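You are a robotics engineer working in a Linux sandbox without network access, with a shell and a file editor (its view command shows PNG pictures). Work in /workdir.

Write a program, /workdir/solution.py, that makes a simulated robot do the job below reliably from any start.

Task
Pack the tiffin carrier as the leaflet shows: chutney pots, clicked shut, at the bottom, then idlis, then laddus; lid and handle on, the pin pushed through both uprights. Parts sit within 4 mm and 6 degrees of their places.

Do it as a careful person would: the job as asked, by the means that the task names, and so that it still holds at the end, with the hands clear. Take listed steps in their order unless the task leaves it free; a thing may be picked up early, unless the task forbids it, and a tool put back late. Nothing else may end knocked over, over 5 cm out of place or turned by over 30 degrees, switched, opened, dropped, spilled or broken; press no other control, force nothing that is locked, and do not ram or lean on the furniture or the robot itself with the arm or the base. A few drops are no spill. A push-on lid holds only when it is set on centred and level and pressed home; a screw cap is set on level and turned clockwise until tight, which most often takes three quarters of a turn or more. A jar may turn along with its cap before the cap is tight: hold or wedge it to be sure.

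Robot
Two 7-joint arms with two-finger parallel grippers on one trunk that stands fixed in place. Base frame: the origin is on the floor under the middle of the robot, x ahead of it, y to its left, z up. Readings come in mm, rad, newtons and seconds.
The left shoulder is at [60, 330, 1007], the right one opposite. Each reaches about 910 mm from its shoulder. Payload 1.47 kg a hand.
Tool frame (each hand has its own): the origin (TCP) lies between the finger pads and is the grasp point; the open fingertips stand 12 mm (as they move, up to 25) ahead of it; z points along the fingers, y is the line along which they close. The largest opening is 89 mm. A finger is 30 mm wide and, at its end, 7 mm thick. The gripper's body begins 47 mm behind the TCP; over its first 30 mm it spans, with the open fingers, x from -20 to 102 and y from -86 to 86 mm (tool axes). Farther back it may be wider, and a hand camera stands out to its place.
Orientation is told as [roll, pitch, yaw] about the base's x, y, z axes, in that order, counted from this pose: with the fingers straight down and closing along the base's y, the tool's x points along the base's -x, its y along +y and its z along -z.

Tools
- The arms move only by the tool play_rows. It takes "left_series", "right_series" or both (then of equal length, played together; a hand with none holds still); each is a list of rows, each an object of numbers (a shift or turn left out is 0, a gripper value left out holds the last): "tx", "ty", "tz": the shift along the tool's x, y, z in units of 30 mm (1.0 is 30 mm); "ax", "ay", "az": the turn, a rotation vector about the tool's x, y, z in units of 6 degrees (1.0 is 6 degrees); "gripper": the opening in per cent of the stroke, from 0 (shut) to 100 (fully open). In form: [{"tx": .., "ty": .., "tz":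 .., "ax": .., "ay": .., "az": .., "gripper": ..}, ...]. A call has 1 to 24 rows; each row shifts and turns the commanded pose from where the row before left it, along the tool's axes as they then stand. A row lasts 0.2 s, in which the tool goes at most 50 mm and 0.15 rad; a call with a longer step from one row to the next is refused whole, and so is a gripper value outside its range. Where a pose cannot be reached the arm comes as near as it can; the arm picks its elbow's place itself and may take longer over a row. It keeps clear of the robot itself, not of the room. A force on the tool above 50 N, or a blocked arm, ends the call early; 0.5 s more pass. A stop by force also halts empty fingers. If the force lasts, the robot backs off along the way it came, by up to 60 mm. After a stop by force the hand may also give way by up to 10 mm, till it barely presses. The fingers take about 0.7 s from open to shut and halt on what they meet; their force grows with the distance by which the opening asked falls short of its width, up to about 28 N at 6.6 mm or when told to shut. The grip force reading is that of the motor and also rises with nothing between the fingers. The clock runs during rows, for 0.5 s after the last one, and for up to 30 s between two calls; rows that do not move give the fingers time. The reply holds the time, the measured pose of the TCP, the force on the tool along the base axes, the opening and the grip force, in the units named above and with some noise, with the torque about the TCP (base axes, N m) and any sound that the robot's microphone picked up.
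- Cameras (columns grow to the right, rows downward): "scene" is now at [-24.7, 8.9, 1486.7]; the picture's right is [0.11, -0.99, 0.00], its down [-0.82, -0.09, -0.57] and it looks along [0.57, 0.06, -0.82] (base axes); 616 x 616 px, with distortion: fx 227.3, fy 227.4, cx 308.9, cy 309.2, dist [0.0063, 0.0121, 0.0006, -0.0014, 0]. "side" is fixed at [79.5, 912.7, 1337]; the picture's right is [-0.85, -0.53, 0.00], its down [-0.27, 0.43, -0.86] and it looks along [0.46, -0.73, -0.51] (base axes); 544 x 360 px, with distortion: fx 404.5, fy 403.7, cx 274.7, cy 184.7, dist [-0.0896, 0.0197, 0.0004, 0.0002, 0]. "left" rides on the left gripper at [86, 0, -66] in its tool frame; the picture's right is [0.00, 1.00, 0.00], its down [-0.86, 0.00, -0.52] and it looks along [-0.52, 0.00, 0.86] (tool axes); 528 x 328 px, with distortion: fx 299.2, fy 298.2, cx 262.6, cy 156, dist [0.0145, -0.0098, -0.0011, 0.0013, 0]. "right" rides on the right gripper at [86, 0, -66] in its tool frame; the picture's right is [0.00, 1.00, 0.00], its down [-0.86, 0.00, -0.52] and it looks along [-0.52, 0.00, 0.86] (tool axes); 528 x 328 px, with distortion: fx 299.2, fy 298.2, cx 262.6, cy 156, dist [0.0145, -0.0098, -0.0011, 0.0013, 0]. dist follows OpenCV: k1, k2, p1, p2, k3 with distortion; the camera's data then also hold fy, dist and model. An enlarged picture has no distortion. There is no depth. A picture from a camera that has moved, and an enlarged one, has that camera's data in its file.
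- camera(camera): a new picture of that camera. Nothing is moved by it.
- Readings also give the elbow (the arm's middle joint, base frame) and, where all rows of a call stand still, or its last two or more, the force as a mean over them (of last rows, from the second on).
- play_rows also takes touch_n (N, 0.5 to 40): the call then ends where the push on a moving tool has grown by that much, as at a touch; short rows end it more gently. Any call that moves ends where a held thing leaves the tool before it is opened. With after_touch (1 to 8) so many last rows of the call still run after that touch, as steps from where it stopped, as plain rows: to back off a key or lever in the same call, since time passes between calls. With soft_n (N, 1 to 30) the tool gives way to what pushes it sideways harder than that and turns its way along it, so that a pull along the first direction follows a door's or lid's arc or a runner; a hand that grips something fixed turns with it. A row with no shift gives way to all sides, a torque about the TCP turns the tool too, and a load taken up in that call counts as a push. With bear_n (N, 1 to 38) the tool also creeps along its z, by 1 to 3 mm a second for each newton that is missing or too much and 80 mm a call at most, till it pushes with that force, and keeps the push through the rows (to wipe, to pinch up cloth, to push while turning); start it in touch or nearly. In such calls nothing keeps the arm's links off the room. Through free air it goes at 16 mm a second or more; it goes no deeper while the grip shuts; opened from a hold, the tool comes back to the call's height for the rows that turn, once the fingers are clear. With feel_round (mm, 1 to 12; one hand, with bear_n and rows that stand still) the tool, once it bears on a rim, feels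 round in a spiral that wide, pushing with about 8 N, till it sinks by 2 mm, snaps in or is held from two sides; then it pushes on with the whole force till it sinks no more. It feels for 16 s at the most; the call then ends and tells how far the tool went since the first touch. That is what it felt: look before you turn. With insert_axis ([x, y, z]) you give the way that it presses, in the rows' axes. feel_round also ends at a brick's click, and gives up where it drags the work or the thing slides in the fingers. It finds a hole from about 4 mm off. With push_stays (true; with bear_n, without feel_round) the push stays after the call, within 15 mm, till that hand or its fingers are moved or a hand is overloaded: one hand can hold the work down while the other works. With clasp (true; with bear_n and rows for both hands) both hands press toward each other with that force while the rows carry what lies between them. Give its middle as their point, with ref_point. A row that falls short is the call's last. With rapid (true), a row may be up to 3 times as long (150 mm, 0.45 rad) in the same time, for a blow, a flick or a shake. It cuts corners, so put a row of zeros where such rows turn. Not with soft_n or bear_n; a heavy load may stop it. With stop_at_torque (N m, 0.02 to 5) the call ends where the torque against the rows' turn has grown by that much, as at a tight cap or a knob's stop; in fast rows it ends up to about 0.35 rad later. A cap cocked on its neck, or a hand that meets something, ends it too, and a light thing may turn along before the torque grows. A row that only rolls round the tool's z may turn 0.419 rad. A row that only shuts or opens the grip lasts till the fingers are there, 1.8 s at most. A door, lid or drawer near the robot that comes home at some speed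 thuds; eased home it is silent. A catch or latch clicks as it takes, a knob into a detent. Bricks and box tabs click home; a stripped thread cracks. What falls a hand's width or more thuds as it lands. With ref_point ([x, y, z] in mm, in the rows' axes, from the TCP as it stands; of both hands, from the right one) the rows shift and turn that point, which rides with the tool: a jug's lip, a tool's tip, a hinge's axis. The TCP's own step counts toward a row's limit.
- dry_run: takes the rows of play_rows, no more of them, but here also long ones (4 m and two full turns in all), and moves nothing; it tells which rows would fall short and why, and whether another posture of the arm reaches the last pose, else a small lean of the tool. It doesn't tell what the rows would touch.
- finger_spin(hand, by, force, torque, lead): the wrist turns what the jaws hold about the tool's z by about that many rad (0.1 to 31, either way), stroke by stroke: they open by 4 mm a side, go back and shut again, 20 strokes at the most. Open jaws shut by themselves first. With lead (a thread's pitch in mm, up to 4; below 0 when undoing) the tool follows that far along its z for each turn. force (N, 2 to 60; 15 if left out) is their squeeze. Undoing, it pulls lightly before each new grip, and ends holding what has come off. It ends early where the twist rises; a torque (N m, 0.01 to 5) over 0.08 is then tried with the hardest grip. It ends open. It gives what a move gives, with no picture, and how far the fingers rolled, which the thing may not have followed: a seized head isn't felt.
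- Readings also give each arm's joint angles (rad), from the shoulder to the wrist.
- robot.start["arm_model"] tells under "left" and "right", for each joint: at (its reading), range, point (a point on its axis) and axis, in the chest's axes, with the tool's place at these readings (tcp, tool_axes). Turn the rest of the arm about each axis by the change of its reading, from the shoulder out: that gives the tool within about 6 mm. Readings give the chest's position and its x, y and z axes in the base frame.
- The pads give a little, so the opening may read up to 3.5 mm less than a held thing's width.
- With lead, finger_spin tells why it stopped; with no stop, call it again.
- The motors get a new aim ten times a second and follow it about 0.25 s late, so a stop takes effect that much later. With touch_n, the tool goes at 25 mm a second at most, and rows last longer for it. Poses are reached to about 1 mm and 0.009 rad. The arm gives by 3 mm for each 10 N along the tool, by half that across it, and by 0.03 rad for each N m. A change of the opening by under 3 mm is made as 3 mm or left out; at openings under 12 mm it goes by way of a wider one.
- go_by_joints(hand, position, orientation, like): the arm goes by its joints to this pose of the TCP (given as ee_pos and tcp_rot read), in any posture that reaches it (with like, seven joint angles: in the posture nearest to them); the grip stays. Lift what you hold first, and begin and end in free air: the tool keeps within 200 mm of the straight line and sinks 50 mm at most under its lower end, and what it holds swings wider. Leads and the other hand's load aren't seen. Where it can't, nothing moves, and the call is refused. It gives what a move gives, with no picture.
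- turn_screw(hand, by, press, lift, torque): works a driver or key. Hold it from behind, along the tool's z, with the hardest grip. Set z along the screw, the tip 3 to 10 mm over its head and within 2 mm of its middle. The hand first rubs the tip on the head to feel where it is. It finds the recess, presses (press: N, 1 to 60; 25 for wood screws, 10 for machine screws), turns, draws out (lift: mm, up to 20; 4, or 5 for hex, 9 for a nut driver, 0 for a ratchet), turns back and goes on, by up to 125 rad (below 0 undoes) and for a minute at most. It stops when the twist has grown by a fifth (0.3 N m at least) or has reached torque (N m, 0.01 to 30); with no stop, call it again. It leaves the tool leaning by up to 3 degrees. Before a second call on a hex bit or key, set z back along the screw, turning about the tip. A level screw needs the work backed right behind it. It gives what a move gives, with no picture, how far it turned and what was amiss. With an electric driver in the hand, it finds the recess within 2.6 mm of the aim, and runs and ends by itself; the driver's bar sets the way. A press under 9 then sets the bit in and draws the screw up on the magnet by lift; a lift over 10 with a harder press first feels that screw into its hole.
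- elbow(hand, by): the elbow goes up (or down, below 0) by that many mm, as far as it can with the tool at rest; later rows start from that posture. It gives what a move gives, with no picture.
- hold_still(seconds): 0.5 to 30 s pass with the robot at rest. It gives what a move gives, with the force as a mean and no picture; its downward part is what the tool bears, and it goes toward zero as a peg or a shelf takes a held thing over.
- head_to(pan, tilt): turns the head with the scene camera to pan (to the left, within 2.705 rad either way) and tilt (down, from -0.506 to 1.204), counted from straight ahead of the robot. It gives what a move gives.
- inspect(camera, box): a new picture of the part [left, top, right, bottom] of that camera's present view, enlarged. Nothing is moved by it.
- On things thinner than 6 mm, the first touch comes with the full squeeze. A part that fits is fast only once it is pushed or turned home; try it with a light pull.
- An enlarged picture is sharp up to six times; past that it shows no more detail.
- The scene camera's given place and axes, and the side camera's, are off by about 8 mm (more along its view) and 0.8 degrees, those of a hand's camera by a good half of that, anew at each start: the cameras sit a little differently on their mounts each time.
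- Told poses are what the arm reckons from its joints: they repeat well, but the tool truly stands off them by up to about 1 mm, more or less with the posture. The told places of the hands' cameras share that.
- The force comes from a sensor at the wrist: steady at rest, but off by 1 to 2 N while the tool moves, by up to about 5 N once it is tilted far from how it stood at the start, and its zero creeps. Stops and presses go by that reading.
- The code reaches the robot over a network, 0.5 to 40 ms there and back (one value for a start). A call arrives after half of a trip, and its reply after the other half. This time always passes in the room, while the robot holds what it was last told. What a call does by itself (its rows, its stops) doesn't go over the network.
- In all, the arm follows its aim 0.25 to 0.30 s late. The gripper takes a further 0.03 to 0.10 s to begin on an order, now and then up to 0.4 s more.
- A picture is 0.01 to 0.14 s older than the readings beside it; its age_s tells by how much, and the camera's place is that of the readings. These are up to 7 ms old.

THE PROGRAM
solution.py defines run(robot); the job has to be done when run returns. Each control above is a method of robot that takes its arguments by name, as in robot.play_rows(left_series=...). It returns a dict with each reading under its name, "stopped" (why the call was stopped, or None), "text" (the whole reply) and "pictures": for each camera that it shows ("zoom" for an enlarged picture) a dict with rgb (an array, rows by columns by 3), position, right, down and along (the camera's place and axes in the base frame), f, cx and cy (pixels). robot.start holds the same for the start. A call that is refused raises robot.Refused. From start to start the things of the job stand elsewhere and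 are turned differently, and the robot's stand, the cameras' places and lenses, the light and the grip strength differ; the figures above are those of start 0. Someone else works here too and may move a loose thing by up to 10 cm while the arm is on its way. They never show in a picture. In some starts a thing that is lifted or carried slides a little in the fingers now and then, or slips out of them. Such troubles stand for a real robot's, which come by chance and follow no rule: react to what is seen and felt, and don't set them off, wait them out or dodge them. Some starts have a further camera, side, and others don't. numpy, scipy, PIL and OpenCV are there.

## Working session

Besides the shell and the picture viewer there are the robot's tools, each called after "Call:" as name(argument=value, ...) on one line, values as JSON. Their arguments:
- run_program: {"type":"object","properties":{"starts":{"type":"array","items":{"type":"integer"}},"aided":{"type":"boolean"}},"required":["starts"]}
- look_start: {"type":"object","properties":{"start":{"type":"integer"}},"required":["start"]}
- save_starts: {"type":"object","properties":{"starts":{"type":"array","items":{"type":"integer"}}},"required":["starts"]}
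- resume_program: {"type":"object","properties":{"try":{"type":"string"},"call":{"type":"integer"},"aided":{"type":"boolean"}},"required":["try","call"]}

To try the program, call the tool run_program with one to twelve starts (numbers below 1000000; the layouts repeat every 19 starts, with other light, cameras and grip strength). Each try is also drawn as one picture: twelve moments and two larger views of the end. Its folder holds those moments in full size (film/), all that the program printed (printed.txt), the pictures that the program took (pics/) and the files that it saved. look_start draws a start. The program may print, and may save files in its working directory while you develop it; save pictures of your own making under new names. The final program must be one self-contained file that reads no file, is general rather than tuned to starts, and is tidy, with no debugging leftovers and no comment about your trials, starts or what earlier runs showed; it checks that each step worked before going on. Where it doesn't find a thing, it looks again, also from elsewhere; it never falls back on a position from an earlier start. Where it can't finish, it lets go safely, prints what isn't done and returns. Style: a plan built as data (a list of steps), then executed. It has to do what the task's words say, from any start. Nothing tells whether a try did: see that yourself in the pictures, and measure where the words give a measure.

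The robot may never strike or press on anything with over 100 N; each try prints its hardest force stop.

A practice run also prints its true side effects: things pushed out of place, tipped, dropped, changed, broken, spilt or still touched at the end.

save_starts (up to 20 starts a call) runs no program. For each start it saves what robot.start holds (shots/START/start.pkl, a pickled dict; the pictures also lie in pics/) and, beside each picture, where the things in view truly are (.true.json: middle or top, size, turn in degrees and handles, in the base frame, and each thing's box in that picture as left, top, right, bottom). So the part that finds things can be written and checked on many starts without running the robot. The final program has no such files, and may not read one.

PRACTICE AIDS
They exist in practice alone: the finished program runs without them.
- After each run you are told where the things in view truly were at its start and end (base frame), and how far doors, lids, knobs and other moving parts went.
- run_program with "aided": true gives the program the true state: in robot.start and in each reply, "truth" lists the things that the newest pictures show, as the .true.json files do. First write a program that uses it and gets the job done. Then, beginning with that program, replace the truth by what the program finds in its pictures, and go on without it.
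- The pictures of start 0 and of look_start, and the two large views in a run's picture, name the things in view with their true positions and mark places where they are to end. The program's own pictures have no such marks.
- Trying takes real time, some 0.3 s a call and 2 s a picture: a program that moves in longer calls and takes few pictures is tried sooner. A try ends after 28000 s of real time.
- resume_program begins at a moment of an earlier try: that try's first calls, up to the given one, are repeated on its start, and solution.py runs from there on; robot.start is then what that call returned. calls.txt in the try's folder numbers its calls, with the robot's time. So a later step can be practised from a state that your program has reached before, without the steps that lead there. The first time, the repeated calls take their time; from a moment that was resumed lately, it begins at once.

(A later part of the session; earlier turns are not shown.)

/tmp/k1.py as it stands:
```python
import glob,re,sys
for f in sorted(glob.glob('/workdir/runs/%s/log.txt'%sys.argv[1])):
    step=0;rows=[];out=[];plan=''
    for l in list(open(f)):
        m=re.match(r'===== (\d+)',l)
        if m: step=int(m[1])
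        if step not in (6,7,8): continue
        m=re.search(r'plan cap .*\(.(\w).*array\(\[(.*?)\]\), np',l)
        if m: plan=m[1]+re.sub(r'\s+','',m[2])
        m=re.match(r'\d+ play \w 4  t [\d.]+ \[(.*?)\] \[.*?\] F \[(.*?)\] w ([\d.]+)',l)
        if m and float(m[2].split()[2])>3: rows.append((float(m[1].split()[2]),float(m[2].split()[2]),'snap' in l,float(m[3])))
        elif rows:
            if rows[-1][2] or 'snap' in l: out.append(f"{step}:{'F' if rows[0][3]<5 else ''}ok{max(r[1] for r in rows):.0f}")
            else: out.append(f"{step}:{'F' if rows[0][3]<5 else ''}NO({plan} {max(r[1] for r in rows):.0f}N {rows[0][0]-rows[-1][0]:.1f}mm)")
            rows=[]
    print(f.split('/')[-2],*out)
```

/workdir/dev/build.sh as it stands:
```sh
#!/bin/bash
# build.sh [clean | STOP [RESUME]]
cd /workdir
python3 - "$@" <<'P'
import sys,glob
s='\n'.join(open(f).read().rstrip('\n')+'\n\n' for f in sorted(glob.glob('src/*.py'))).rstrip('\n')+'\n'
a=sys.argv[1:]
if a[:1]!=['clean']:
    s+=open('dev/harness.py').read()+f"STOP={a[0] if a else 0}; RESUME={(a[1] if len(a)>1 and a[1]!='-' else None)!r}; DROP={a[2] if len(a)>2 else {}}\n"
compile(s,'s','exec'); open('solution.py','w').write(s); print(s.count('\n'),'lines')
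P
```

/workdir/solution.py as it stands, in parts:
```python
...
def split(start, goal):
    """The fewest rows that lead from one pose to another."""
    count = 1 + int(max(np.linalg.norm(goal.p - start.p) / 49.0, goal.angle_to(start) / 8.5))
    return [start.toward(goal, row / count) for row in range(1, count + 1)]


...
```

Call:
run_program(starts=[126,306,338,371,326,362,360,332,138,139,140,141], aided=true)

```text
start 126: the program ran to its end; ended at 916 s after 601 calls; force stops 0; side effects: none; picture: runs/067_start126/film.png
truly, at the start (base frame, mm): tiffin carrier frame middle [630.0, 70.0, 830.0], turned -146.0 degrees; tiffin tin middle [567.0, 284.0, 764.0], turned -113.0 degrees; tiffin tin middle [584.0, 496.0, 764.0], turned 80.0 degrees; tiffin tin middle [394.0, 473.0, 764.0], turned -120.0 degrees; green chutney pot middle [351.0, 296.0, 755.0], turned 29.0 degrees; small idli middle [595.0, -68.0, 755.0], turned -90.0 degrees; boondi laddu middle [522.0, -73.0, 761.0], turned -90.0 degrees; green chutney pot middle [448.0, 187.0, 755.0], turned -177.0 degrees; small idli middle [595.0, -145.0, 755.0], turned -90.0 degrees; boondi laddu middle [522.0, -145.0, 761.0], turned -90.0 degrees; green chutney pot middle [385.0, 104.0, 755.0], turned -89.0 degrees; small idli middle [595.0, -222.0, 755.0], turned -90.0 degrees; boondi laddu middle [522.0, -217.0, 761.0], turned -90.0 degrees; tiffin lid middle [347.0, -30.0, 749.0], turned -9.0 degrees; tiffin handle middle [509.0, -365.0, 769.0], turned -45.0 degrees; tiffin locking pin middle [334.0, -216.0, 756.0], turned -154.0 degrees
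truly, at the end (base frame, mm): tiffin carrier frame middle [542.0, 66.0, 830.0], turned -90.0 degrees; tiffin tin middle [542.0, 66.0, 768.0], turned -90.0 degrees; tiffin tin middle [542.0, 66.0, 812.0], turned 91.0 degrees; tiffin tin middle [542.0, 66.0, 856.0], turned -89.0 degrees; green chutney pot middle [527.0, 39.0, 763.0], turned 89.0 degrees; small idli middle [528.0, 92.0, 803.0], turned -132.0 degrees; boondi laddu middle [530.0, 87.0, 854.0], turned -75.0 degrees; green chutney pot middle [527.0, 92.0, 763.0], turned 139.0 degrees; small idli middle [572.0, 66.0, 803.0], turned -72.0 degrees; boondi laddu middle [567.0, 67.0, 854.0], turned -108.0 degrees; green chutney pot middle [572.0, 66.0, 763.0], turned 77.0 degrees; small idli middle [528.0, 40.0, 803.0], turned -48.0 degrees; boondi laddu middle [530.0, 45.0, 854.0], turned -48.0 degrees; tiffin lid middle [542.0, 67.0, 884.0], turned 36.0 degrees; tiffin handle middle [542.0, 66.0, 923.0], turned 90.0 degrees; tiffin locking pin middle [542.0, 59.0, 901.0], turned 179.0 degrees
The carrier is packed.

start 306: the program ran to its end; ended at 955 s after 604 calls; force stops 0; side effects: none; picture: runs/067_start306/film.png
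truly, at the start (base frame, mm): tiffin carrier frame middle [706.0, 132.0, 830.0], turned 157.0 degrees; tiffin tin middle [684.0, 308.0, 764.0], turned -78.0 degrees; tiffin tin middle [657.0, 523.0, 764.0], turned -130.0 degrees; tiffin tin middle [462.0, 560.0, 764.0], turned -30.0 degrees; green chutney pot middle [550.0, 340.0, 755.0], turned -113.0 degrees; small idli middle [714.0, -6.0, 755.0], turned -88.0 degrees; boondi laddu middle [641.0, -14.0, 761.0], turned -88.0 degrees; green chutney pot middle [502.0, 257.0, 755.0], turned -58.0 degrees; small idli middle [717.0, -83.0, 755.0], turned -88.0 degrees; boondi laddu middle [644.0, -86.0, 761.0], turned -88.0 degrees; green chutney pot middle [558.0, 183.0, 755.0], turned -8.0 degrees; small idli middle [720.0, -160.0, 755.0], turned -88.0 degrees; boondi laddu middle [647.0, -158.0, 761.0], turned -88.0 degrees; tiffin lid middle [498.0, 30.0, 749.0], turned -95.0 degrees; tiffin handle middle [651.0, -275.0, 769.0], turned -179.0 degrees; tiffin locking pin middle [504.0, -252.0, 756.0], turned 177.0 degrees
truly, at the end (base frame, mm): tiffin carrier frame middle [442.0, 218.0, 830.0], turned 89.0 degrees; tiffin tin middle [442.0, 216.0, 768.0], turned -90.0 degrees; tiffin tin middle [442.0, 218.0, 856.0], turned 88.0 degrees; tiffin tin middle [442.0, 218.0, 812.0], turned -91.0 degrees; green chutney pot middle [428.0, 190.0, 763.0], turned -55.0 degrees; small idli middle [427.0, 244.0, 803.0], turned 12.0 degrees; boondi laddu middle [429.0, 239.0, 854.0], turned 12.0 degrees; green chutney pot middle [473.0, 216.0, 763.0], turned -178.0 degrees; small idli middle [472.0, 217.0, 803.0], turned -109.0 degrees; boondi laddu middle [466.0, 218.0, 854.0], turned -109.0 degrees; green chutney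 pot middle [428.0, 242.0, 763.0], turned 170.0 degrees; small idli middle [427.0, 193.0, 803.0], turned -156.0 degrees; boondi laddu middle [430.0, 198.0, 854.0], turned -13.0 degrees; tiffin lid middle [441.0, 218.0, 884.0], turned -35.0 degrees; tiffin handle middle [442.0, 218.0, 923.0], turned -91.0 degrees; tiffin locking pin middle [441.0, 209.0, 901.0], turned 178.0 degrees
The carrier is packed.

start 338: the program ran to its end; ended at 1111 s after 669 calls; force stops 0; side effects: none; picture: runs/067_start338/film.png
truly, at the start (base frame, mm): tiffin carrier frame middle [614.0, -26.0, 830.0], turned 3.0 degrees; tiffin tin middle [583.0, 146.0, 764.0], turned -7.0 degrees; tiffin tin middle [666.0, 336.0, 764.0], turned -120.0 degrees; tiffin tin middle [331.0, 359.0, 764.0], turned -99.0 degrees; green chutney pot middle [444.0, 152.0, 755.0], turned 97.0 degrees; small idli middle [587.0, -161.0, 755.0], turned -95.0 degrees; boondi laddu middle [514.0, -160.0, 761.0], turned -95.0 degrees; green chutney pot middle [353.0, 81.0, 755.0], turned -100.0 degrees; small idli middle [581.0, -238.0, 755.0], turned -95.0 degrees; boondi laddu middle [508.0, -232.0, 761.0], turned -95.0 degrees; green chutney pot middle [446.0, -18.0, 755.0], turned -158.0 degrees; small idli middle [574.0, -315.0, 755.0], turned -95.0 degrees; boondi laddu middle [502.0, -304.0, 761.0], turned -95.0 degrees; tiffin lid middle [376.0, -138.0, 749.0], turned -80.0 degrees; tiffin handle middle [449.0, -468.0, 769.0], turned 167.0 degrees; tiffin locking pin middle [411.0, -326.0, 756.0], turned 160.0 degrees
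truly, at the end (base frame, mm): tiffin carrier frame middle [592.0, -14.0, 830.0], turned 82.0 degrees; tiffin tin middle [593.0, -14.0, 768.0], turned -98.0 degrees; tiffin tin middle [592.0, -14.0, 812.0], turned -97.0 degrees; tiffin tin middle [592.0, -15.0, 856.0], turned 82.0 degrees; green chutney pot middle [623.0, -18.0, 763.0], turned -115.0 degrees; small idli middle [581.0, 14.0, 803.0], turned -139.0 degrees; boondi laddu middle [583.0, 8.0, 854.0], turned -175.0 degrees; green chutney pot middle [575.0, -37.0, 763.0], turned -14.0 degrees; small idli middle [621.0, -17.0, 803.0], turned -79.0 degrees; boondi laddu middle [616.0, -18.0, 854.0], turned -115.0 degrees; green chutney pot middle [582.0, 14.0, 763.0], turned 95.0 degrees; small idli middle [573.0, -37.0, 803.0], turned -55.0 degrees; boondi laddu middle [578.0, -33.0, 854.0], turned -19.0 degrees; tiffin lid middle [592.0, -13.0, 884.0], turned 108.0 degrees; tiffin handle middle [592.0, -13.0, 923.0], turned 82.0 degrees; tiffin locking pin middle [591.0, -21.0, 901.0], turned 172.0 degrees
put tin 1 in the frame: the fingers met something on their way to the tin
put tin 1 in the frame: the left hand was stopped on its way: stopped in row 11 (left hand): the held thing left the tool; the commanded pose is now the measured one
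put the handle on: the right hand was stopped on its way: stopped in row 6 (right hand): the held thing left the tool; the commanded pose is now the measured one
The carrier is packed.

start 371: the program ran to its end; ended at 954 s after 614 calls; force stops 0; side effects: none; picture: runs/067_start371/film.png
truly, at the start (base frame, mm): tiffin carrier frame middle [687.0, 104.0, 830.0], turned 72.0 degrees; tiffin tin middle [665.0, 265.0, 764.0], turned 174.0 degrees; tiffin tin middle [679.0, 433.0, 764.0], turned -24.0 degrees; tiffin tin middle [478.0, 418.0, 764.0], turned 89.0 degrees; green chutney pot middle [535.0, 266.0, 755.0], turned 14.0 degrees; small idli middle [726.0, -93.0, 755.0], turned -81.0 degrees; boondi laddu middle [655.0, -109.0, 761.0], turned -81.0 degrees; green chutney pot middle [529.0, 188.0, 755.0], turned -85.0 degrees; small idli middle [739.0, -169.0, 755.0], turned -81.0 degrees; boondi laddu middle [667.0, -180.0, 761.0], turned -81.0 degrees; green chutney pot middle [519.0, 76.0, 755.0], turned -16.0 degrees; small idli middle [751.0, -244.0, 755.0], turned -81.0 degrees; boondi laddu middle [678.0, -251.0, 761.0], turned -81.0 degrees; tiffin lid middle [485.0, -50.0, 749.0], turned -90.0 degrees; tiffin handle middle [549.0, -198.0, 769.0], turned -73.0 degrees; tiffin locking pin middle [426.0, -251.0, 756.0], turned 178.0 degrees
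truly, at the end (base frame, mm): tiffin carrier frame middle [538.0, 93.0, 830.0], turned 90.0 degrees; tiffin tin middle [538.0, 93.0, 768.0], turned 90.0 degrees; tiffin tin middle [538.0, 93.0, 856.0], turned -89.0 degrees; tiffin tin middle [538.0, 92.0, 812.0], turned 91.0 degrees; green chutney pot middle [524.0, 67.0, 763.0], turned 81.0 degrees; small idli middle [523.0, 118.0, 803.0], turned 12.0 degrees; boondi laddu middle [526.0, 114.0, 854.0], turned -147.0 degrees; green chutney pot middle [569.0, 92.0, 763.0], turned 55.0 degrees; small idli middle [569.0, 93.0, 803.0], turned -72.0 degrees; boondi laddu middle [563.0, 94.0, 854.0], turned -107.0 degrees; green chutney pot middle [522.0, 118.0, 763.0], turned -25.0 degrees; small idli middle [524.0, 67.0, 803.0], turned -156.0 degrees; boondi laddu middle [526.0, 73.0, 854.0], turned 60.0 degrees; tiffin lid middle [538.0, 93.0, 884.0], turned 90.0 degrees; tiffin handle middle [538.0, 93.0, 923.0], turned 90.0 degrees; tiffin locking pin middle [538.0, 84.0, 901.0], turned 180.0 degrees
The carrier is packed.

start 326: the program ran to its end; ended at 959 s after 610 calls; force stops 0; side effects: none; picture: runs/067_start326/film.png
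truly, at the start (base frame, mm): tiffin carrier frame middle [492.0, 125.0, 830.0], turned 2.0 degrees; tiffin tin middle [547.0, 268.0, 764.0], turned 176.0 degrees; tiffin tin middle [653.0, 436.0, 764.0], turned 179.0 degrees; tiffin tin middle [321.0, 561.0, 764.0], turned -38.0 degrees; green chutney pot middle [495.0, 396.0, 755.0], turned -41.0 degrees; small idli middle [622.0, -32.0, 755.0], turned -86.0 degrees; boondi laddu middle [549.0, -42.0, 761.0], turned -86.0 degrees; green chutney pot middle [424.0, 307.0, 755.0], turned -98.0 degrees; small idli middle [627.0, -109.0, 755.0], turned -86.0 degrees; boondi laddu middle [554.0, -114.0, 761.0], turned -86.0 degrees; green chutney pot middle [340.0, 186.0, 755.0], turned 51.0 degrees; small idli middle [632.0, -186.0, 755.0], turned -86.0 degrees; boondi laddu middle [559.0, -185.0, 761.0], turned -86.0 degrees; tiffin lid middle [349.0, 2.0, 749.0], turned -3.0 degrees; tiffin handle middle [507.0, -293.0, 769.0], turned 177.0 degrees; tiffin locking pin middle [246.0, -133.0, 756.0], turned 176.0 degrees
truly, at the end (base frame, mm): tiffin carrier frame middle [493.0, 126.0, 830.0], turned 91.0 degrees; tiffin tin middle [494.0, 128.0, 768.0], turned 91.0 degrees; tiffin tin middle [494.0, 127.0, 812.0], turned -88.0 degrees; tiffin tin middle [493.0, 125.0, 856.0], turned -88.0 degrees; green chutney pot middle [481.0, 102.0, 763.0], turned -48.0 degrees; small idli middle [478.0, 153.0, 803.0], turned 49.0 degrees; boondi laddu middle [481.0, 146.0, 854.0], turned 179.0 degrees; green chutney pot middle [524.0, 128.0, 763.0], turned 35.0 degrees; small idli middle [524.0, 127.0, 803.0], turned -71.0 degrees; boondi laddu middle [518.0, 126.0, 854.0], turned -107.0 degrees; green chutney pot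 middle [480.0, 153.0, 763.0], turned 18.0 degrees; small idli middle [480.0, 102.0, 803.0], turned -47.0 degrees; boondi laddu middle [481.0, 105.0, 854.0], turned -11.0 degrees; tiffin lid middle [492.0, 126.0, 884.0], turned 43.0 degrees; tiffin handle middle [494.0, 127.0, 923.0], turned -89.0 degrees; tiffin locking pin middle [494.0, 119.0, 901.0], turned -179.0 degrees
pack pot 3: the fingers did not close on the pot
The carrier is packed.

start 362: the program ran to its end; ended at 1130 s after 680 calls; force stops 0; side effects: none; picture: runs/067_start362/film.png
truly, at the start (base frame, mm): tiffin carrier frame middle [677.0, 117.0, 830.0], turned 176.0 degrees; tiffin tin middle [738.0, 301.0, 764.0], turned 12.0 degrees; tiffin tin middle [786.0, 507.0, 764.0], turned -108.0 degrees; tiffin tin middle [521.0, 490.0, 764.0], turned 101.0 degrees; green chutney pot middle [598.0, 315.0, 755.0], turned -78.0 degrees; small idli middle [771.0, -41.0, 755.0], turned -82.0 degrees; boondi laddu middle [699.0, -56.0, 761.0], turned -82.0 degrees; green chutney pot middle [614.0, 233.0, 755.0], turned -58.0 degrees; small idli middle [781.0, -118.0, 755.0], turned -82.0 degrees; boondi laddu middle [709.0, -128.0, 761.0], turned -82.0 degrees; green chutney pot middle [544.0, 116.0, 755.0], turned 3.0 degrees; small idli middle [792.0, -194.0, 755.0], turned -82.0 degrees; boondi laddu middle [719.0, -199.0, 761.0], turned -82.0 degrees; tiffin lid middle [505.0, 9.0, 749.0], turned -96.0 degrees; tiffin handle middle [568.0, -282.0, 769.0], turned 106.0 degrees; tiffin locking pin middle [469.0, -177.0, 756.0], turned 168.0 degrees
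truly, at the end (base frame, mm): tiffin carrier frame middle [628.0, 57.0, 830.0], turned 90.0 degrees; tiffin tin middle [629.0, 56.0, 768.0], turned 90.0 degrees; tiffin tin middle [629.0, 57.0, 856.0], turned -90.0 degrees; tiffin tin middle [628.0, 55.0, 812.0], turned -89.0 degrees; green chutney pot middle [613.0, 30.0, 763.0], turned -11.0 degrees; small idli middle [614.0, 81.0, 803.0], turned 12.0 degrees; boondi laddu middle [617.0, 78.0, 854.0], turned -38.0 degrees; green chutney pot middle [659.0, 55.0, 763.0], turned -172.0 degrees; small idli middle [658.0, 56.0, 803.0], turned 144.0 degrees; boondi laddu middle [653.0, 57.0, 854.0], turned -108.0 degrees; green chutney pot middle [614.0, 81.0, 763.0], turned -6.0 degrees; small idli middle [613.0, 31.0, 803.0], turned -12.0 degrees; boondi laddu middle [617.0, 36.0, 854.0], turned -105.0 degrees; tiffin lid middle [629.0, 56.0, 884.0], turned 114.0 degrees; tiffin handle middle [628.0, 57.0, 923.0], turned -90.0 degrees; tiffin locking pin middle [628.0, 48.0, 901.0], turned -180.0 degrees
The carrier is packed.

start 360: the program ran to its end; ended at 919 s after 589 calls; force stops 0; side effects: none; picture: runs/067_start360/film.png
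truly, at the start (base frame, mm): tiffin carrier frame middle [518.0, 61.0, 830.0], turned -96.0 degrees; tiffin tin middle [571.0, 278.0, 764.0], turned -42.0 degrees; tiffin tin middle [594.0, 496.0, 764.0], turned -110.0 degrees; tiffin tin middle [373.0, 439.0, 764.0], turned 79.0 degrees; green chutney pot middle [427.0, 320.0, 755.0], turned -176.0 degrees; small idli middle [632.0, -108.0, 755.0], turned -113.0 degrees; boondi laddu middle [562.0, -85.0, 761.0], turned -113.0 degrees; green chutney pot middle [441.0, 204.0, 755.0], turned -95.0 degrees; small idli middle [602.0, -179.0, 755.0], turned -113.0 degrees; boondi laddu middle [535.0, -151.0, 761.0], turned -113.0 degrees; green chutney pot middle [402.0, 108.0, 755.0], turned -117.0 degrees; small idli middle [572.0, -250.0, 755.0], turned -113.0 degrees; boondi laddu middle [507.0, -218.0, 761.0], turned -113.0 degrees; tiffin lid middle [346.0, -31.0, 749.0], turned 91.0 degrees; tiffin handle middle [398.0, -286.0, 769.0], turned 82.0 degrees; tiffin locking pin middle [327.0, -232.0, 756.0], turned 177.0 degrees
truly, at the end (base frame, mm): tiffin carrier frame middle [520.0, 60.0, 830.0], turned -94.0 degrees; tiffin tin middle [520.0, 59.0, 768.0], turned -93.0 degrees; tiffin tin middle [521.0, 61.0, 856.0], turned -93.0 degrees; tiffin tin middle [521.0, 60.0, 812.0], turned 86.0 degrees; green chutney pot middle [503.0, 36.0, 763.0], turned -113.0 degrees; small idli middle [507.0, 87.0, 803.0], turned 80.0 degrees; boondi laddu middle [510.0, 83.0, 854.0], turned 153.0 degrees; green chutney pot middle [550.0, 57.0, 763.0], turned 148.0 degrees; small idli middle [550.0, 59.0, 803.0], turned -75.0 degrees; boondi laddu middle [545.0, 59.0, 854.0], turned -111.0 degrees; green chutney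 pot middle [509.0, 86.0, 763.0], turned -158.0 degrees; small idli middle [504.0, 35.0, 803.0], turned -52.0 degrees; boondi laddu middle [507.0, 41.0, 854.0], turned -52.0 degrees; tiffin lid middle [521.0, 62.0, 884.0], turned -107.0 degrees; tiffin handle middle [520.0, 60.0, 923.0], turned -94.0 degrees; tiffin locking pin middle [520.0, 52.0, 901.0], turned 176.0 degrees
The carrier is packed.

start 332: the program ran to its end; ended at 928 s after 595 calls; force stops 0; side effects: none; picture: runs/067_start332/film.png
truly, at the start (base frame, mm): tiffin carrier frame middle [702.0, 71.0, 830.0], turned 145.0 degrees; tiffin tin middle [776.0, 262.0, 764.0], turned 26.0 degrees; tiffin tin middle [677.0, 455.0, 764.0], turned -18.0 degrees; tiffin tin middle [490.0, 483.0, 764.0], turned -35.0 degrees; green chutney pot middle [628.0, 235.0, 755.0], turned -39.0 degrees; small idli middle [750.0, -91.0, 755.0], turned -99.0 degrees; boondi laddu middle [677.0, -85.0, 761.0], turned -99.0 degrees; green chutney pot middle [555.0, 158.0, 755.0], turned -94.0 degrees; small idli middle [738.0, -167.0, 755.0], turned -99.0 degrees; boondi laddu middle [666.0, -156.0, 761.0], turned -99.0 degrees; green chutney pot middle [525.0, 54.0, 755.0], turned -114.0 degrees; small idli middle [726.0, -243.0, 755.0], turned -99.0 degrees; boondi laddu middle [655.0, -227.0, 761.0], turned -99.0 degrees; tiffin lid middle [521.0, -53.0, 749.0], turned -87.0 degrees; tiffin handle middle [555.0, -278.0, 769.0], turned 103.0 degrees; tiffin locking pin middle [474.0, -225.0, 756.0], turned 177.0 degrees
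truly, at the end (base frame, mm): tiffin carrier frame middle [512.0, 129.0, 830.0], turned 90.0 degrees; tiffin tin middle [512.0, 130.0, 768.0], turned 90.0 degrees; tiffin tin middle [512.0, 129.0, 856.0], turned -89.0 degrees; tiffin tin middle [512.0, 128.0, 812.0], turned -90.0 degrees; green chutney pot middle [499.0, 105.0, 763.0], turned 30.0 degrees; small idli middle [497.0, 154.0, 803.0], turned -24.0 degrees; boondi laddu middle [501.0, 150.0, 854.0], turned -3.0 degrees; green chutney pot middle [542.0, 131.0, 763.0], turned 170.0 degrees; small idli middle [543.0, 128.0, 803.0], turned -108.0 degrees; boondi laddu middle [536.0, 129.0, 854.0], turned 108.0 degrees; green chutney pot middle [498.0, 157.0, 763.0], turned -165.0 degrees; small idli middle [498.0, 103.0, 803.0], turned 168.0 degrees; boondi laddu middle [501.0, 108.0, 854.0], turned -12.0 degrees; tiffin lid middle [513.0, 129.0, 884.0], turned -57.0 degrees; tiffin handle middle [512.0, 130.0, 923.0], turned -90.0 degrees; tiffin locking pin middle [512.0, 122.0, 901.0], turned 180.0 degrees
The carrier is packed.

start 138: the program ran to its end; ended at 1089 s after 651 calls; force stops 0; side effects: none; picture: runs/067_start138/film.png
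truly, at the start (base frame, mm): tiffin carrier frame middle [625.0, 24.0, 830.0], turned -72.0 degrees; tiffin tin middle [587.0, 258.0, 764.0], turned -83.0 degrees; tiffin tin middle [604.0, 440.0, 764.0], turned -54.0 degrees; tiffin tin middle [420.0, 398.0, 764.0], turned -107.0 degrees; green chutney pot middle [478.0, 219.0, 755.0], turned -83.0 degrees; small idli middle [626.0, -140.0, 755.0], turned -72.0 degrees; boondi laddu middle [558.0, -167.0, 761.0], turned -72.0 degrees; green chutney pot middle [498.0, 117.0, 755.0], turned -34.0 degrees; small idli middle [650.0, -213.0, 755.0], turned -72.0 degrees; boondi laddu middle [581.0, -236.0, 761.0], turned -72.0 degrees; green chutney pot middle [444.0, 41.0, 755.0], turned -101.0 degrees; small idli middle [674.0, -286.0, 755.0], turned -72.0 degrees; boondi laddu middle [604.0, -304.0, 761.0], turned -72.0 degrees; tiffin lid middle [417.0, -88.0, 749.0], turned -11.0 degrees; tiffin handle middle [442.0, -288.0, 769.0], turned -99.0 degrees; tiffin locking pin middle [372.0, -271.0, 756.0], turned -179.0 degrees
truly, at the end (base frame, mm): tiffin carrier frame middle [586.0, 5.0, 830.0], turned -90.0 degrees; tiffin tin middle [587.0, 4.0, 768.0], turned 90.0 degrees; tiffin tin middle [587.0, 5.0, 856.0], turned -91.0 degrees; tiffin tin middle [587.0, 4.0, 812.0], turned 90.0 degrees; green chutney pot middle [573.0, -22.0, 763.0], turned -11.0 degrees; small idli middle [573.0, 30.0, 803.0], turned -132.0 degrees; boondi laddu middle [575.0, 26.0, 854.0], turned -169.0 degrees; green chutney pot middle [572.0, 29.0, 763.0], turned -97.0 degrees; small idli middle [617.0, 4.0, 803.0], turned -72.0 degrees; boondi laddu middle [612.0, 4.0, 854.0], turned -108.0 degrees; green chutney pot middle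 [618.0, 3.0, 763.0], turned 166.0 degrees; small idli middle [572.0, -22.0, 803.0], turned 96.0 degrees; boondi laddu middle [574.0, -15.0, 854.0], turned -12.0 degrees; tiffin lid middle [587.0, 6.0, 884.0], turned 18.0 degrees; tiffin handle middle [587.0, 5.0, 923.0], turned 89.0 degrees; tiffin locking pin middle [586.0, -4.0, 901.0], turned 179.0 degrees
put tin 3 in the frame: the left hand was stopped on its way: stopped in row 22 (left hand): the held thing left the tool; the commanded pose is now the measured one
put the handle on: the handle slid in the fingers
The carrier is packed.

start 139: the program ran to its end; ended at 1079 s after 652 calls; force stops 0; side effects: none; picture: runs/067_start139/film.png
truly, at the start (base frame, mm): tiffin carrier frame middle [562.0, 43.0, 830.0], turned 87.0 degrees; tiffin tin middle [580.0, 225.0, 764.0], turned -26.0 degrees; tiffin tin middle [645.0, 413.0, 764.0], turned -57.0 degrees; tiffin tin middle [440.0, 415.0, 764.0], turned 103.0 degrees; green chutney pot middle [458.0, 102.0, 755.0], turned -1.0 degrees; small idli middle [577.0, -94.0, 755.0], turned -93.0 degrees; boondi laddu middle [504.0, -95.0, 761.0], turned -93.0 degrees; green chutney pot middle [363.0, 143.0, 755.0], turned -2.0 degrees; small idli middle [573.0, -170.0, 755.0], turned -93.0 degrees; boondi laddu middle [500.0, -167.0, 761.0], turned -93.0 degrees; green chutney pot middle [459.0, 38.0, 755.0], turned -84.0 degrees; small idli middle [569.0, -247.0, 755.0], turned -93.0 degrees; boondi laddu middle [496.0, -239.0, 761.0], turned -93.0 degrees; tiffin lid middle [368.0, -86.0, 749.0], turned 87.0 degrees; tiffin handle middle [693.0, -311.0, 769.0], turned -90.0 degrees; tiffin locking pin middle [375.0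, -281.0, 756.0], turned -160.0 degrees
truly, at the end (base frame, mm): tiffin carrier frame middle [562.0, 43.0, 830.0], turned 88.0 degrees; tiffin tin middle [562.0, 43.0, 768.0], turned -92.0 degrees; tiffin tin middle [563.0, 43.0, 812.0], turned 88.0 degrees; tiffin tin middle [562.0, 43.0, 856.0], turned -92.0 degrees; green chutney pot middle [592.0, 43.0, 763.0], turned -105.0 degrees; small idli middle [549.0, 68.0, 803.0], turned -134.0 degrees; boondi laddu middle [549.0, 64.0, 854.0], turned 176.0 degrees; green chutney pot middle [549.0, 19.0, 763.0], turned 152.0 degrees; small idli middle [592.0, 42.0, 803.0], turned -74.0 degrees; boondi laddu middle [586.0, 42.0, 854.0], turned -110.0 degrees; green chutney pot middle [549.0, 70.0, 763.0], turned -11.0 degrees; small idli middle [547.0, 18.0, 803.0], turned -50.0 degrees; boondi laddu middle [549.0, 22.0, 854.0], turned -50.0 degrees; tiffin lid middle [562.0, 42.0, 884.0], turned -110.0 degrees; tiffin handle middle [562.0, 43.0, 923.0], turned 88.0 degrees; tiffin locking pin middle [561.0, 36.0, 901.0], turned 177.0 degrees
pack pot 3: the pot slid in the fingers
pack pot 3: the left hand was stopped: stopped in row 4 (left hand): the held thing left the tool; the commanded pose is now the measured one
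click on cap 3: the cap is not seen to sit in its place
pack laddu 1: the laddu is not where it was
The carrier is packed.

start 140: the program ran to its end; ended at 1070 s after 649 calls; force stops 0; side effects: none; picture: runs/067_start140/film.png
truly, at the start (base frame, mm): tiffin carrier frame middle [619.0, 103.0, 830.0], turned 140.0 degrees; tiffin tin middle [581.0, 295.0, 764.0], turned 133.0 degrees; tiffin tin middle [635.0, 500.0, 764.0], turned -60.0 degrees; tiffin tin middle [358.0, 444.0, 764.0], turned 83.0 degrees; green chutney pot middle [413.0, 298.0, 755.0], turned -133.0 degrees; small idli middle [619.0, -73.0, 755.0], turned -87.0 degrees; boondi laddu middle [546.0, -81.0, 761.0], turned -87.0 degrees; green chutney pot middle [396.0, 224.0, 755.0], turned -81.0 degrees; small idli middle [622.0, -149.0, 755.0], turned -87.0 degrees; boondi laddu middle [550.0, -153.0, 761.0], turned -87.0 degrees; green chutney pot middle [470.0, 142.0, 755.0], turned 0.0 degrees; small idli middle [626.0, -226.0, 755.0], turned -87.0 degrees; boondi laddu middle [553.0, -225.0, 761.0], turned -87.0 degrees; tiffin lid middle [395.0, -34.0, 749.0], turned -155.0 degrees; tiffin handle middle [426.0, -238.0, 769.0], turned 64.0 degrees; tiffin locking pin middle [333.0, -223.0, 756.0], turned -179.0 degrees
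truly, at the end (base frame, mm): tiffin carrier frame middle [544.0, 59.0, 830.0], turned 91.0 degrees; tiffin tin middle [544.0, 57.0, 768.0], turned 91.0 degrees; tiffin tin middle [544.0, 58.0, 856.0], turned -89.0 degrees; tiffin tin middle [544.0, 58.0, 812.0], turned 91.0 degrees; green chutney pot middle [530.0, 32.0, 763.0], turned 2.0 degrees; small idli middle [530.0, 83.0, 803.0], turned -132.0 degrees; boondi laddu middle [533.0, 79.0, 854.0], turned -132.0 degrees; green chutney pot middle [574.0, 58.0, 763.0], turned 114.0 degrees; small idli middle [574.0, 58.0, 803.0], turned -71.0 degrees; boondi laddu middle [569.0, 58.0, 854.0], turned -108.0 degrees; green chutney pot middle [529.0, 84.0, 763.0], turned -151.0 degrees; small idli middle [529.0, 34.0, 803.0], turned -48.0 degrees; boondi laddu middle [532.0, 38.0, 854.0], turned -48.0 degrees; tiffin lid middle [544.0, 59.0, 884.0], turned -125.0 degrees; tiffin handle middle [543.0, 59.0, 923.0], turned -89.0 degrees; tiffin locking pin middle [543.0, 51.0, 901.0], turned -180.0 degrees
pack pot 2: the left hand was stopped on its way: stopped in row 4 (left hand): the held thing left the tool; the commanded pose is now the measured one
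pack pot 3: the pot slipped from the fingers
The carrier is packed.

start 141: the program ran to its end; ended at 1014 s after 618 calls; force stops 0; side effects: none; picture: runs/067_start141/film.png
truly, at the start (base frame, mm): tiffin carrier frame middle [733.0, 138.0, 830.0], turned 107.0 degrees; tiffin tin middle [674.0, 301.0, 764.0], turned -90.0 degrees; tiffin tin middle [774.0, 512.0, 764.0], turned -84.0 degrees; tiffin tin middle [492.0, 507.0, 764.0], turned -163.0 degrees; green chutney pot middle [547.0, 239.0, 755.0], turned 83.0 degrees; small idli middle [777.0, -42.0, 755.0], turned -93.0 degrees; boondi laddu middle [704.0, -43.0, 761.0], turned -93.0 degrees; green chutney pot middle [476.0, 217.0, 755.0], turned -96.0 degrees; small idli middle [773.0, -119.0, 755.0], turned -93.0 degrees; boondi laddu middle [700.0, -115.0, 761.0], turned -93.0 degrees; green chutney pot middle [559.0, 44.0, 755.0], turned -163.0 degrees; small idli middle [769.0, -196.0, 755.0], turned -93.0 degrees; boondi laddu middle [696.0, -187.0, 761.0], turned -93.0 degrees; tiffin lid middle [539.0, -70.0, 749.0], turned -93.0 degrees; tiffin handle middle [600.0, -235.0, 769.0], turned -98.0 degrees; tiffin locking pin middle [417.0, -104.0, 756.0], turned 169.0 degrees
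truly, at the end (base frame, mm): tiffin carrier frame middle [508.0, 104.0, 830.0], turned 90.0 degrees; tiffin tin middle [508.0, 104.0, 768.0], turned 90.0 degrees; tiffin tin middle [508.0, 104.0, 856.0], turned 90.0 degrees; tiffin tin middle [508.0, 105.0, 812.0], turned 90.0 degrees; green chutney pot middle [492.0, 130.0, 763.0], turned -33.0 degrees; small idli middle [493.0, 130.0, 803.0], turned 12.0 degrees; boondi laddu middle [496.0, 125.0, 854.0], turned 12.0 degrees; green chutney pot middle [538.0, 104.0, 763.0], turned -48.0 degrees; small idli middle [493.0, 79.0, 803.0], turned 168.0 degrees; boondi laddu middle [532.0, 103.0, 854.0], turned -108.0 degrees; green chutney pot middle [494.0, 79.0, 763.0], turned -10.0 degrees; small idli middle [538.0, 104.0, 803.0], turned -108.0 degrees; boondi laddu middle [495.0, 84.0, 854.0], turned -156.0 degrees; tiffin lid middle [507.0, 104.0, 884.0], turned -63.0 degrees; tiffin handle middle [507.0, 105.0, 923.0], turned 90.0 degrees; tiffin locking pin middle [507.0, 96.0, 901.0], turned 180.0 degrees
The carrier is packed.
```

```bash
cd /workdir; grep -c leant runs/067*/log.txt; python3 /tmp/k1.py '067*' | cut -c1-200; cat dev/harness.py | head -80
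```

```text
runs/067_start126/log.txt:0
runs/067_start138/log.txt:0
runs/067_start139/log.txt:0
runs/067_start140/log.txt:0
runs/067_start141/log.txt:0
runs/067_start306/log.txt:0
runs/067_start326/log.txt:0
runs/067_start332/log.txt:0
runs/067_start338/log.txt:0
runs/067_start360/log.txt:0
runs/067_start362/log.txt:0
runs/067_start371/log.txt:0
067_start126 6:ok19 7:ok18 8:ok18
067_start138 6:ok18 7:NO(2179.3,0.,0. 18N 4.7mm) 7:Fok19 8:ok17
067_start139 6:NO(r117.8,-8.,0. 17N 6.2mm) 6:Fok17 7:ok18 8:ok17
067_start140 6:NO(1120.2,-8.,0. 19N 4.2mm) 6:Fok20 7:NO(3-179.9,0.,0. 19N 6.6mm) 7:Fok17 8:ok18
067_start141 6:ok20 7:NO(4179.8,0.,0. 18N 5.0mm) 7:Fok20 8:ok21
067_start306 6:ok19 7:ok20 8:ok17
067_start326 6:ok19 7:ok18 8:ok19
067_start332 6:ok20 7:ok18 8:ok18
067_start338 6:ok18 7:ok18 8:NO(1-127.7,-8.,0. 17N 6.1mm) 8:Fok18
067_start360 6:ok20 7:ok17 8:ok18
067_start362 6:NO(1120.,-8.,0. 17N 4.9mm) 6:Fok19 7:ok20 8:ok18
067_start371 6:ok19 7:ok19 8:ok18

# ======== development only ========
import re,pickle,time,sys,os,traceback
np.set_printoptions(precision=1,suppress=True,linewidth=200)
LOG=open('log.txt','w'); VIEWS=[]; STATE={}; KIN=[]
def log(*a): print(*a,file=LOG,flush=True)
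def dump(name,v):
    pickle.dump(dict(rgb=v.rgb.astype(np.uint8),C=v.camera.p,R=v.camera.R,tC=v.told.p,tR=v.told.R,f=v.f,c=v.centre,tool=(v.tool.p,v.tool.R) if v.tool is not None else None,opening=v.opening,table=v.table,clear=v.clear,fits=getattr(v,'fits',{}),world=getattr(v,'world',None),truth=getattr(v,'truth',None),args=getattr(v,'args',None)),open(name+'.pkl','wb'))
def snap(job): return [(t.kind,t.pose.p.copy(),t.pose.R.copy(),t.packed) for t in job.world.things] if job.world else None
def flush():
    os.makedirs('v',exist_ok=True)
    for v in VIEWS: dump('v/%03d'%v.n,v)
    del VIEWS[:]; pickle.dump(dict(calls=KIN,start={k:v for k,v in STATE['job'].eyes.robot.start.items() if k!='pictures'}),open('kin.pkl','wb'))
class Spy:
    def __init__(s,r): s.r=r; s.start=r.start; s.Refused=r.Refused; s.n=0; s.truth=None; s.t=0
    def __getattr__(s,name):
        def f(**k):
            s.n+=1; r=getattr(s.r,name)(**k); s.t=r.get('t',s.t)
            if 'truth' in r: s.truth=r['truth']
            t=[l[:75] for l in r['text'].split('\n') if not l.startswith(('left_','right_','chest','head','t:','left joints','right joints','hardest press','stops so far'))]
            t=[re.sub(r'\((left|right) hand\): |the force on the tool changed by as much.*','',l) for l in t]
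            h='left' if 'left_series' in k or k.get('hand')=='left' else 'right' if 'right_series' in k or k.get('hand')=='right' else None
            o={a:b for a,b in k.items() if 'series' not in a}
            if h: KIN.append(dict(n=s.n,name=name,h=h,rows=k.get(h+'_series'),q=r[h+'_joint angles'],elbow=r[h+'_elbow'],p=r[h+'_ee_pos'],rot=r[h+'_tcp_rot'],stopped=r['stopped']))
            if h: log(s.n,name[:4],h[0],len(k.get(h+'_series',[])),o or '','t',r['t'],np.array(r[h+'_ee_pos']),np.degrees(r[h+'_tcp_rot'])[::-1],'F',np.array(r[h+'_force']),'w',r[h+'_width'],r[h+'_gripper_force'],'E%d,%d,%d'%tuple(r[h+'_elbow']),t or '')
            elif name=='hold_still': log(s.n,'hold',r['left_force'],r['left_gripper_force'],r['right_force'],r['right_gripper_force'],t or '')
            elif name!='inspect': log(s.n,name,o)
            return r
        return f
_take=Eyes.take
def take(s,camera,box=None,**k):
    v=_take(s,camera,box,**k); v.n=s.robot.n; v.fits={}; v.truth=s.robot.truth; v.world=snap(STATE['job']); VIEWS.append(v); log(v.n,'PIC',camera); return v
Eyes.take=take
_bh=Eyes.by_hand
def bh(s,arm,*a,**k):
    v=_bh(s,arm,*a,**k); log(v.n,'PIC aim',v.tool.p-arm.aim.p); return v
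Eyes.by_hand=bh
_fit=fit
def versus(p,name):
    T=STATE['job'].eyes.robot.truth
    if not T: return ''
    T=T['things'] if isinstance(T,dict) else T; q=p([74.5,0,0]) if name[:3] in('pin','sha') else p.p
    t=min(T,key=lambda t:np.linalg.norm(np.array([*t['centre'][:2],t['foot_top_z'][0]])-q)); e=q-[*t['centre'][:2],t['foot_top_z'][0]]
    return f"ERR {t['name'].split()[-1]} {e} {wrap(p.yaw-t['yaw'],180):.0f} tilt {t['tilt']}" if np.linalg.norm(e)<25 else ''
def fit(views,outline,pose,freedom,reach=2.5,leeway=0.6,pivot=None):
    p,su,sh=_fit(views,outline,pose,freedom,reach,leeway,pivot); name=getattr(outline,'__name__',None) or outline.func.__name__
    if not {'scan','in_fingers'}&{f.name for f in traceback.extract_stack(limit=9)}:
        log('    fit',name[:-8] or name,p.p,'yaw %.1f tilt %.1f'%(p.yaw,p.tilt),'d',p.p-pose.p,'sup %.2f share %.2f'%(su,sh),versus(p,name))
        for v in views:
            if hasattr(v,'fits'): v.fits[name,sys._getframe(1).f_code.co_name]=p(outline(p.inverse()(v.camera.p))[:,:3])
    return p,su,sh
_if=in_fingers
def in_fingers(view,kind,pose,pivot):
    p,su=_if(view,kind,pose,pivot); view.fits[kind+'_held','']=p(OUTLINES[kind](p.inverse()(view.camera.p))[:,:3])
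    view.args=dict(kind=kind,pose=(pose.p,pose.R),pivot=(pivot.p,pivot.R),out=(p.p,p.R))
    log('    held',kind,'moved',pivot.R.T@(p.p-pose.p),'turn',np.degrees(pivot.R.T@Rotation.from_matrix(p.R@pose.R.T).as_rotvec()),'sure %.2f'%su,versus(p,kind),'WAS',versus(pose,kind)[4:]); return p,su
_ck=Job._near_seat
def ck(s,step):
    r=_ck(s,step); thing=s.placed[step]
    T=s.eyes.robot.truth; w=s.world; seat=w.seat(step)
    msg=['  CHECK' if step is STATE['step'] else '  check',step.name,'seen',seat.inverse()(thing.pose.p)]
    if T:
        T=T['things'] if isinstance(T,dict) else T; F=[t for t in T if 'frame' in t['name']]; q=thing.pose([74.5,0,0]) if step.kind=='pin' else thing.pose.p
        at=lambda t:np.array([*t['centre'][:2],t['foot_top_z'][0]]); t=min(T,key=lambda t:np.linalg.norm(at(t)-q))
        if F:
            f=standing(at(F[0]),w.frame.pose.yaw+wrap(F[0]['yaw']-w.frame.pose.yaw,180)); msg+=['TRUE',(f*step.spot).inverse()(at(t)),'yaw %.1f'%wrap(t['yaw']-f.yaw,180),'tilt',t['tilt']]
    log(*msg,'' if r else 'FAR'); return r
Job._near_seat=ck
_feel=Arm.feel
def feel(s,*a,**k):
    r=_feel(s,*a,**k); log('    short %.1f'%r); return r
Arm.feel=feel
_pm=plan_move
def plan_move(world,arms,thing,place,failed=()):
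    t=time.process_time(); m=_pm(world,arms,thing,place,failed)
    log('  plan',thing.kind,thing.pose.p,m and (m.arm.side,tool_angles(thing.pose*m.grasp),tool_angles(place*m.spin*m.grasp),round(m.cost,1)),round(time.process_time()-t,1),'s'); return m
Plan=plan_move
_co=attempt
def attempt(job,step,after_trouble):
    STATE['job']=job; STATE['step']=step; r=job.eyes.robot; k=ALL.index(step); log('=====',k,step.name,'try',job.tries[step],'call',r.n,'t',r.t,'cpu',round(time.process_time()))
```

View /workdir/runs/067_start306/film.png

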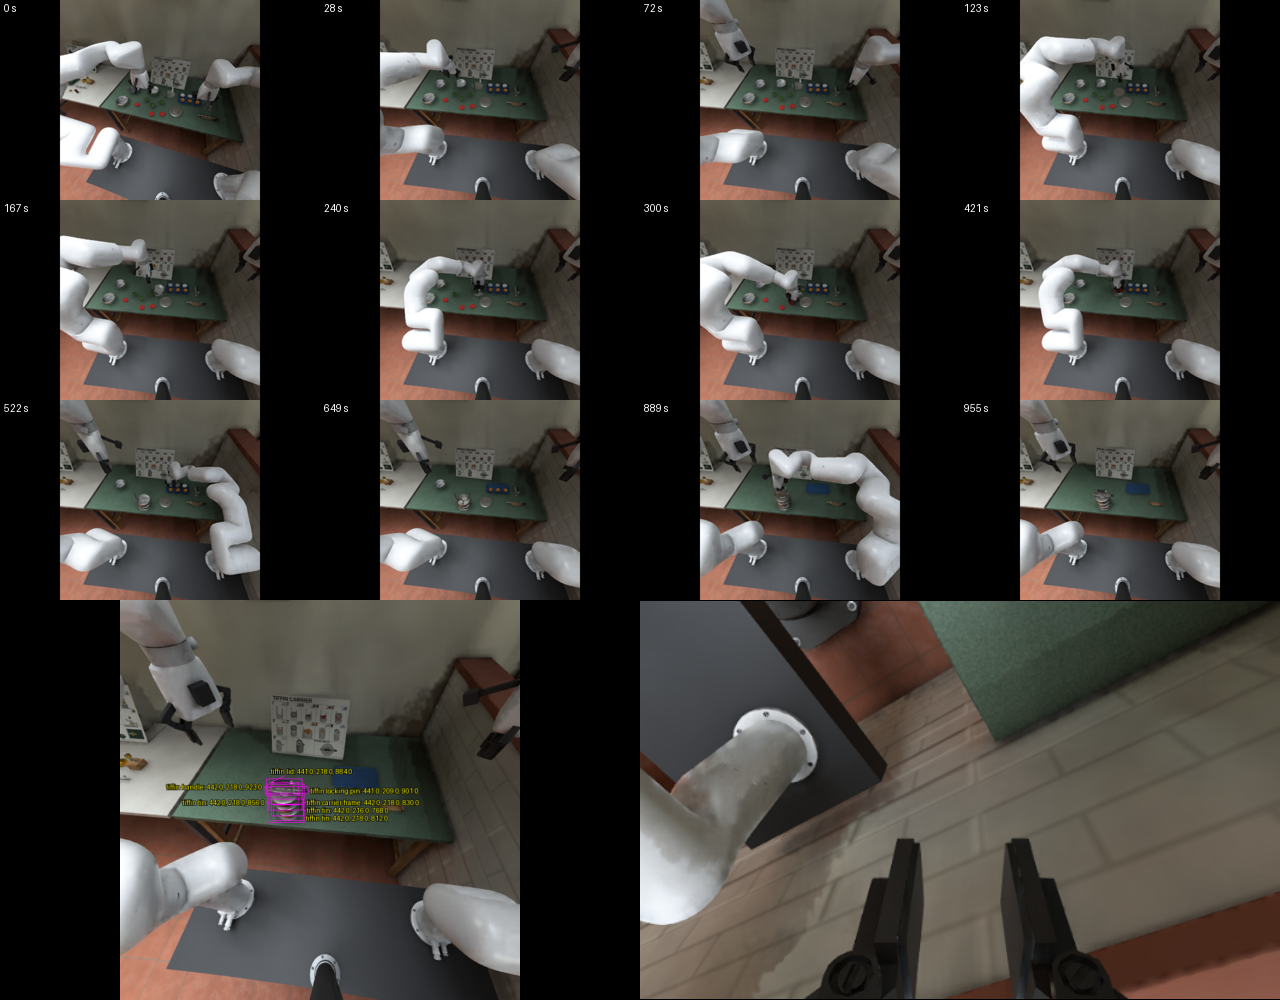

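```bash
cd /workdir; dev/build.sh clean; python3 - <<'P'
import ast,re,collections
s=open('solution.py').read(); t=ast.parse(s)
names=collections.Counter(re.findall(r'[A-Za-z_]\w*',s))
defs=[]
for n in ast.walk(t):
    if isinstance(n,(ast.FunctionDef,ast.ClassDef)): defs.append(n.name)
    if isinstance(n,ast.Import): defs+= [a.asname or a.name.split('.')[0] for a in n.names]
    if isinstance(n,ast.ImportFrom): defs+= [a.asname or a.name for a in n.names]
for n in t.body:
    if isinstance(n,ast.Assign):
        for x in ast.walk(n.targets[0]):
            if isinstance(x,ast.Name): defs.append(x.id)
print('once:',[d for d in defs if names[d]<2 and not d.startswith('__')])
# unused locals / params
for f in ast.walk(t):
    if isinstance(f,ast.FunctionDef):
        st={x.id for x in ast.walk(f) if isinstance(x,ast.Name) and isinstance(x.ctx,ast.Store)}
        ld={x.id for x in ast.walk(f) if isinstance(x,ast.Name) and isinstance(x.ctx,ast.Load)}
        pa={a.arg for a in f.args.args+f.args.kwonlyargs}
        u=[x for x in (st|pa)-ld if not x.startswith('_') and x!='self']
        if u: print(f.name,u)
L=s.split('\n'); print(collections.Counter(min(len(l)//10*10,200) for l in L if len(l)>=110))
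print('prints',[l.strip() for l in L if 'print(' in l]); print([l for l in L if 'open(' in l])
P
sed -n 300,400p src/g_job.py
```

```text
2448 lines
once: []
Counter({110: 101, 120: 49, 130: 6})
prints ['def footprint(self):', 'print(f"{step.name}: {fault}")', 'print("The carrier is packed.")', 'print("Not done:", "; ".join(step.name for step in left))']
[]
        elif self.load:
            self.lost_at = self.load.arm.pose(self.load.inside.p)
        self.load = None

    def recover(self):
        """Gets ready for another try."""
        self.empty_hands()
        if self.world and self.world.packed():
            self._survey()

    # ---- standing the carrier

    def _carry(self, goal):
        """Carries the frame, with what is in it, to a place on the table."""
        world = self.world
        if apart(goal.p, world.frame.pose.p) > 1.0 or abs(wrap(goal.yaw - world.frame.pose.yaw, 180)) > 8.0:
            for looked in (False, True):
                plan = plan_carry(world, self.arms, goal)
                if plan is None:
                    raise Trouble("no hand can carry the frame")
                arm, hold, way = plan
                self._hover(arm, way[0] * hold, 0.0 if looked else 30.0, GRIPS["frame"].room)
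                self._look_at_carrier(arm)
            start = world.frame.pose * hold
            if arm.feel(start, via=[start.raised(36.0)]) > 2.5:
                raise Trouble("the fingers met something on their way to the upright")
            self._close(arm, "frame")
            try:
                arm.drive(arm.route(start.raised(6.0), speed=20.0) + [(pose * hold).raised(6.0) for pose in way[1:]])
            finally:
                arm.feel(arm.aim.raised(start.p[2] - arm.aim.p[2] - 1.0), beyond=6.0)
                arm.grip(GRIPS["frame"].room, wait=1)
                moved = arm.pose * hold.inverse()
                world.move_carrier(world.frame, standing([*moved.p[:2], world.z], moved.yaw))
            self._hover(arm, arm.aim, 30.0)
            self._look_at_carrier(arm, 9.0, 8.0)
        self._face_frame()

    def stand_carrier(self, _step):
        """Stands the carrier where both hands can work on it."""
        self._carry(carrier_spot(self.world, self.arms))

    # ---- packing

    def _candidates(self, step):
        """The things that could serve for a step, the nearest first. One that was lost may lean on the carrier."""
        world = self.world
        if step in self.placed:
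            return [self.placed[step]]
        for _ in range(4):
            if not world.loose(step.kind):
                self._look_around(step.kind)
            if world.loose(step.kind) or not world.fallen(step.kind):
                break
            self._right(world.fallen(step.kind)[0])
        if not world.loose(step.kind):
            if self.lost_at is not None and apart(self.lost_at, world.frame.pose.p) < 150.0 and not world.packed("lid"):
                self._carry(carrier_spot(world, self.arms, self.lost_at))
            raise Trouble(f"no {step.kind} was found")
        return sorted(world.loose(step.kind), key=lambda thing: apart(thing.pose.p, world.seat(step).p))

    def _choose(self, step, arms):
        """The easiest way for one of these arms to do a step; a thing that is out of reach is fetched first."""
        def plan(thing):
            return plan_move(self.world, arms, thing, self.world.seat(step), self.poses[step])

        things = self._candidates(step)
        move = next(filter(None, map(plan, things)), None)
        if not move and step not in self.placed:
            move = self._fetch(things[0], plan)
        if not move:
            if not self.world.packed("lid"):
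                self.stand_carrier(step)
            raise Trouble(f"no hand can bring the {step.kind} to its place")
        self.poses[step] += [move.thing.pose * move.grasp, move.place * move.spin * move.grasp]
        return move

    def _aim(self, step, move):
        """The tool's pose that puts the load in its place."""
        seat = self.world.seat(step)
        if step.kind == "cap" and not (pot := self.world.pot_at(seat)).shut:
            seat = Pose([*self.world.room_for_cap(pot), seat.p[2]], seat.R)
        return seat * move.spin * self.load.inside.inverse()

    def _sight(self, step, move):
        """Measures the load and its place from where the hand is."""
        arm, world = move.arm, self.world
        if self._measure_load() and step.kind in (*SMALL, "handle") and self.tries[step] < 4:
            raise Trouble(f"the {step.kind} slid in the fingers")
        self._look_at_carrier(arm)
        if step.kind == "cap" and arm.pose.p[2] < world.skyline and not (pot := world.pot_at(world.seat(step))).shut:
            self._find(arm, pot, 3.0, 0.0)
        if clearance(self._aim(step, move), hand_boxes(round(arm.width)), np.vstack(world.frame.solids)) < -1.0:
            raise Trouble(f"the {step.kind} has turned in the fingers too far for the hand to pass the uprights")

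    def _lower(self, step, move):
        """Lowers the load into its place, trying a little aside where it rests too high. Returns whether it is down."""
        arm, seat, via = move.arm, self._aim(step, move), []
        if step.kind in SMALL:
            inward, clear = self.world.inward(step.kind, self.world.seat(step)), SOLIDS[step.kind][0][:, 2].max() + 3.0
            arm.settle(seat.raised(LIFT - 5.0).shifted(inward))
```

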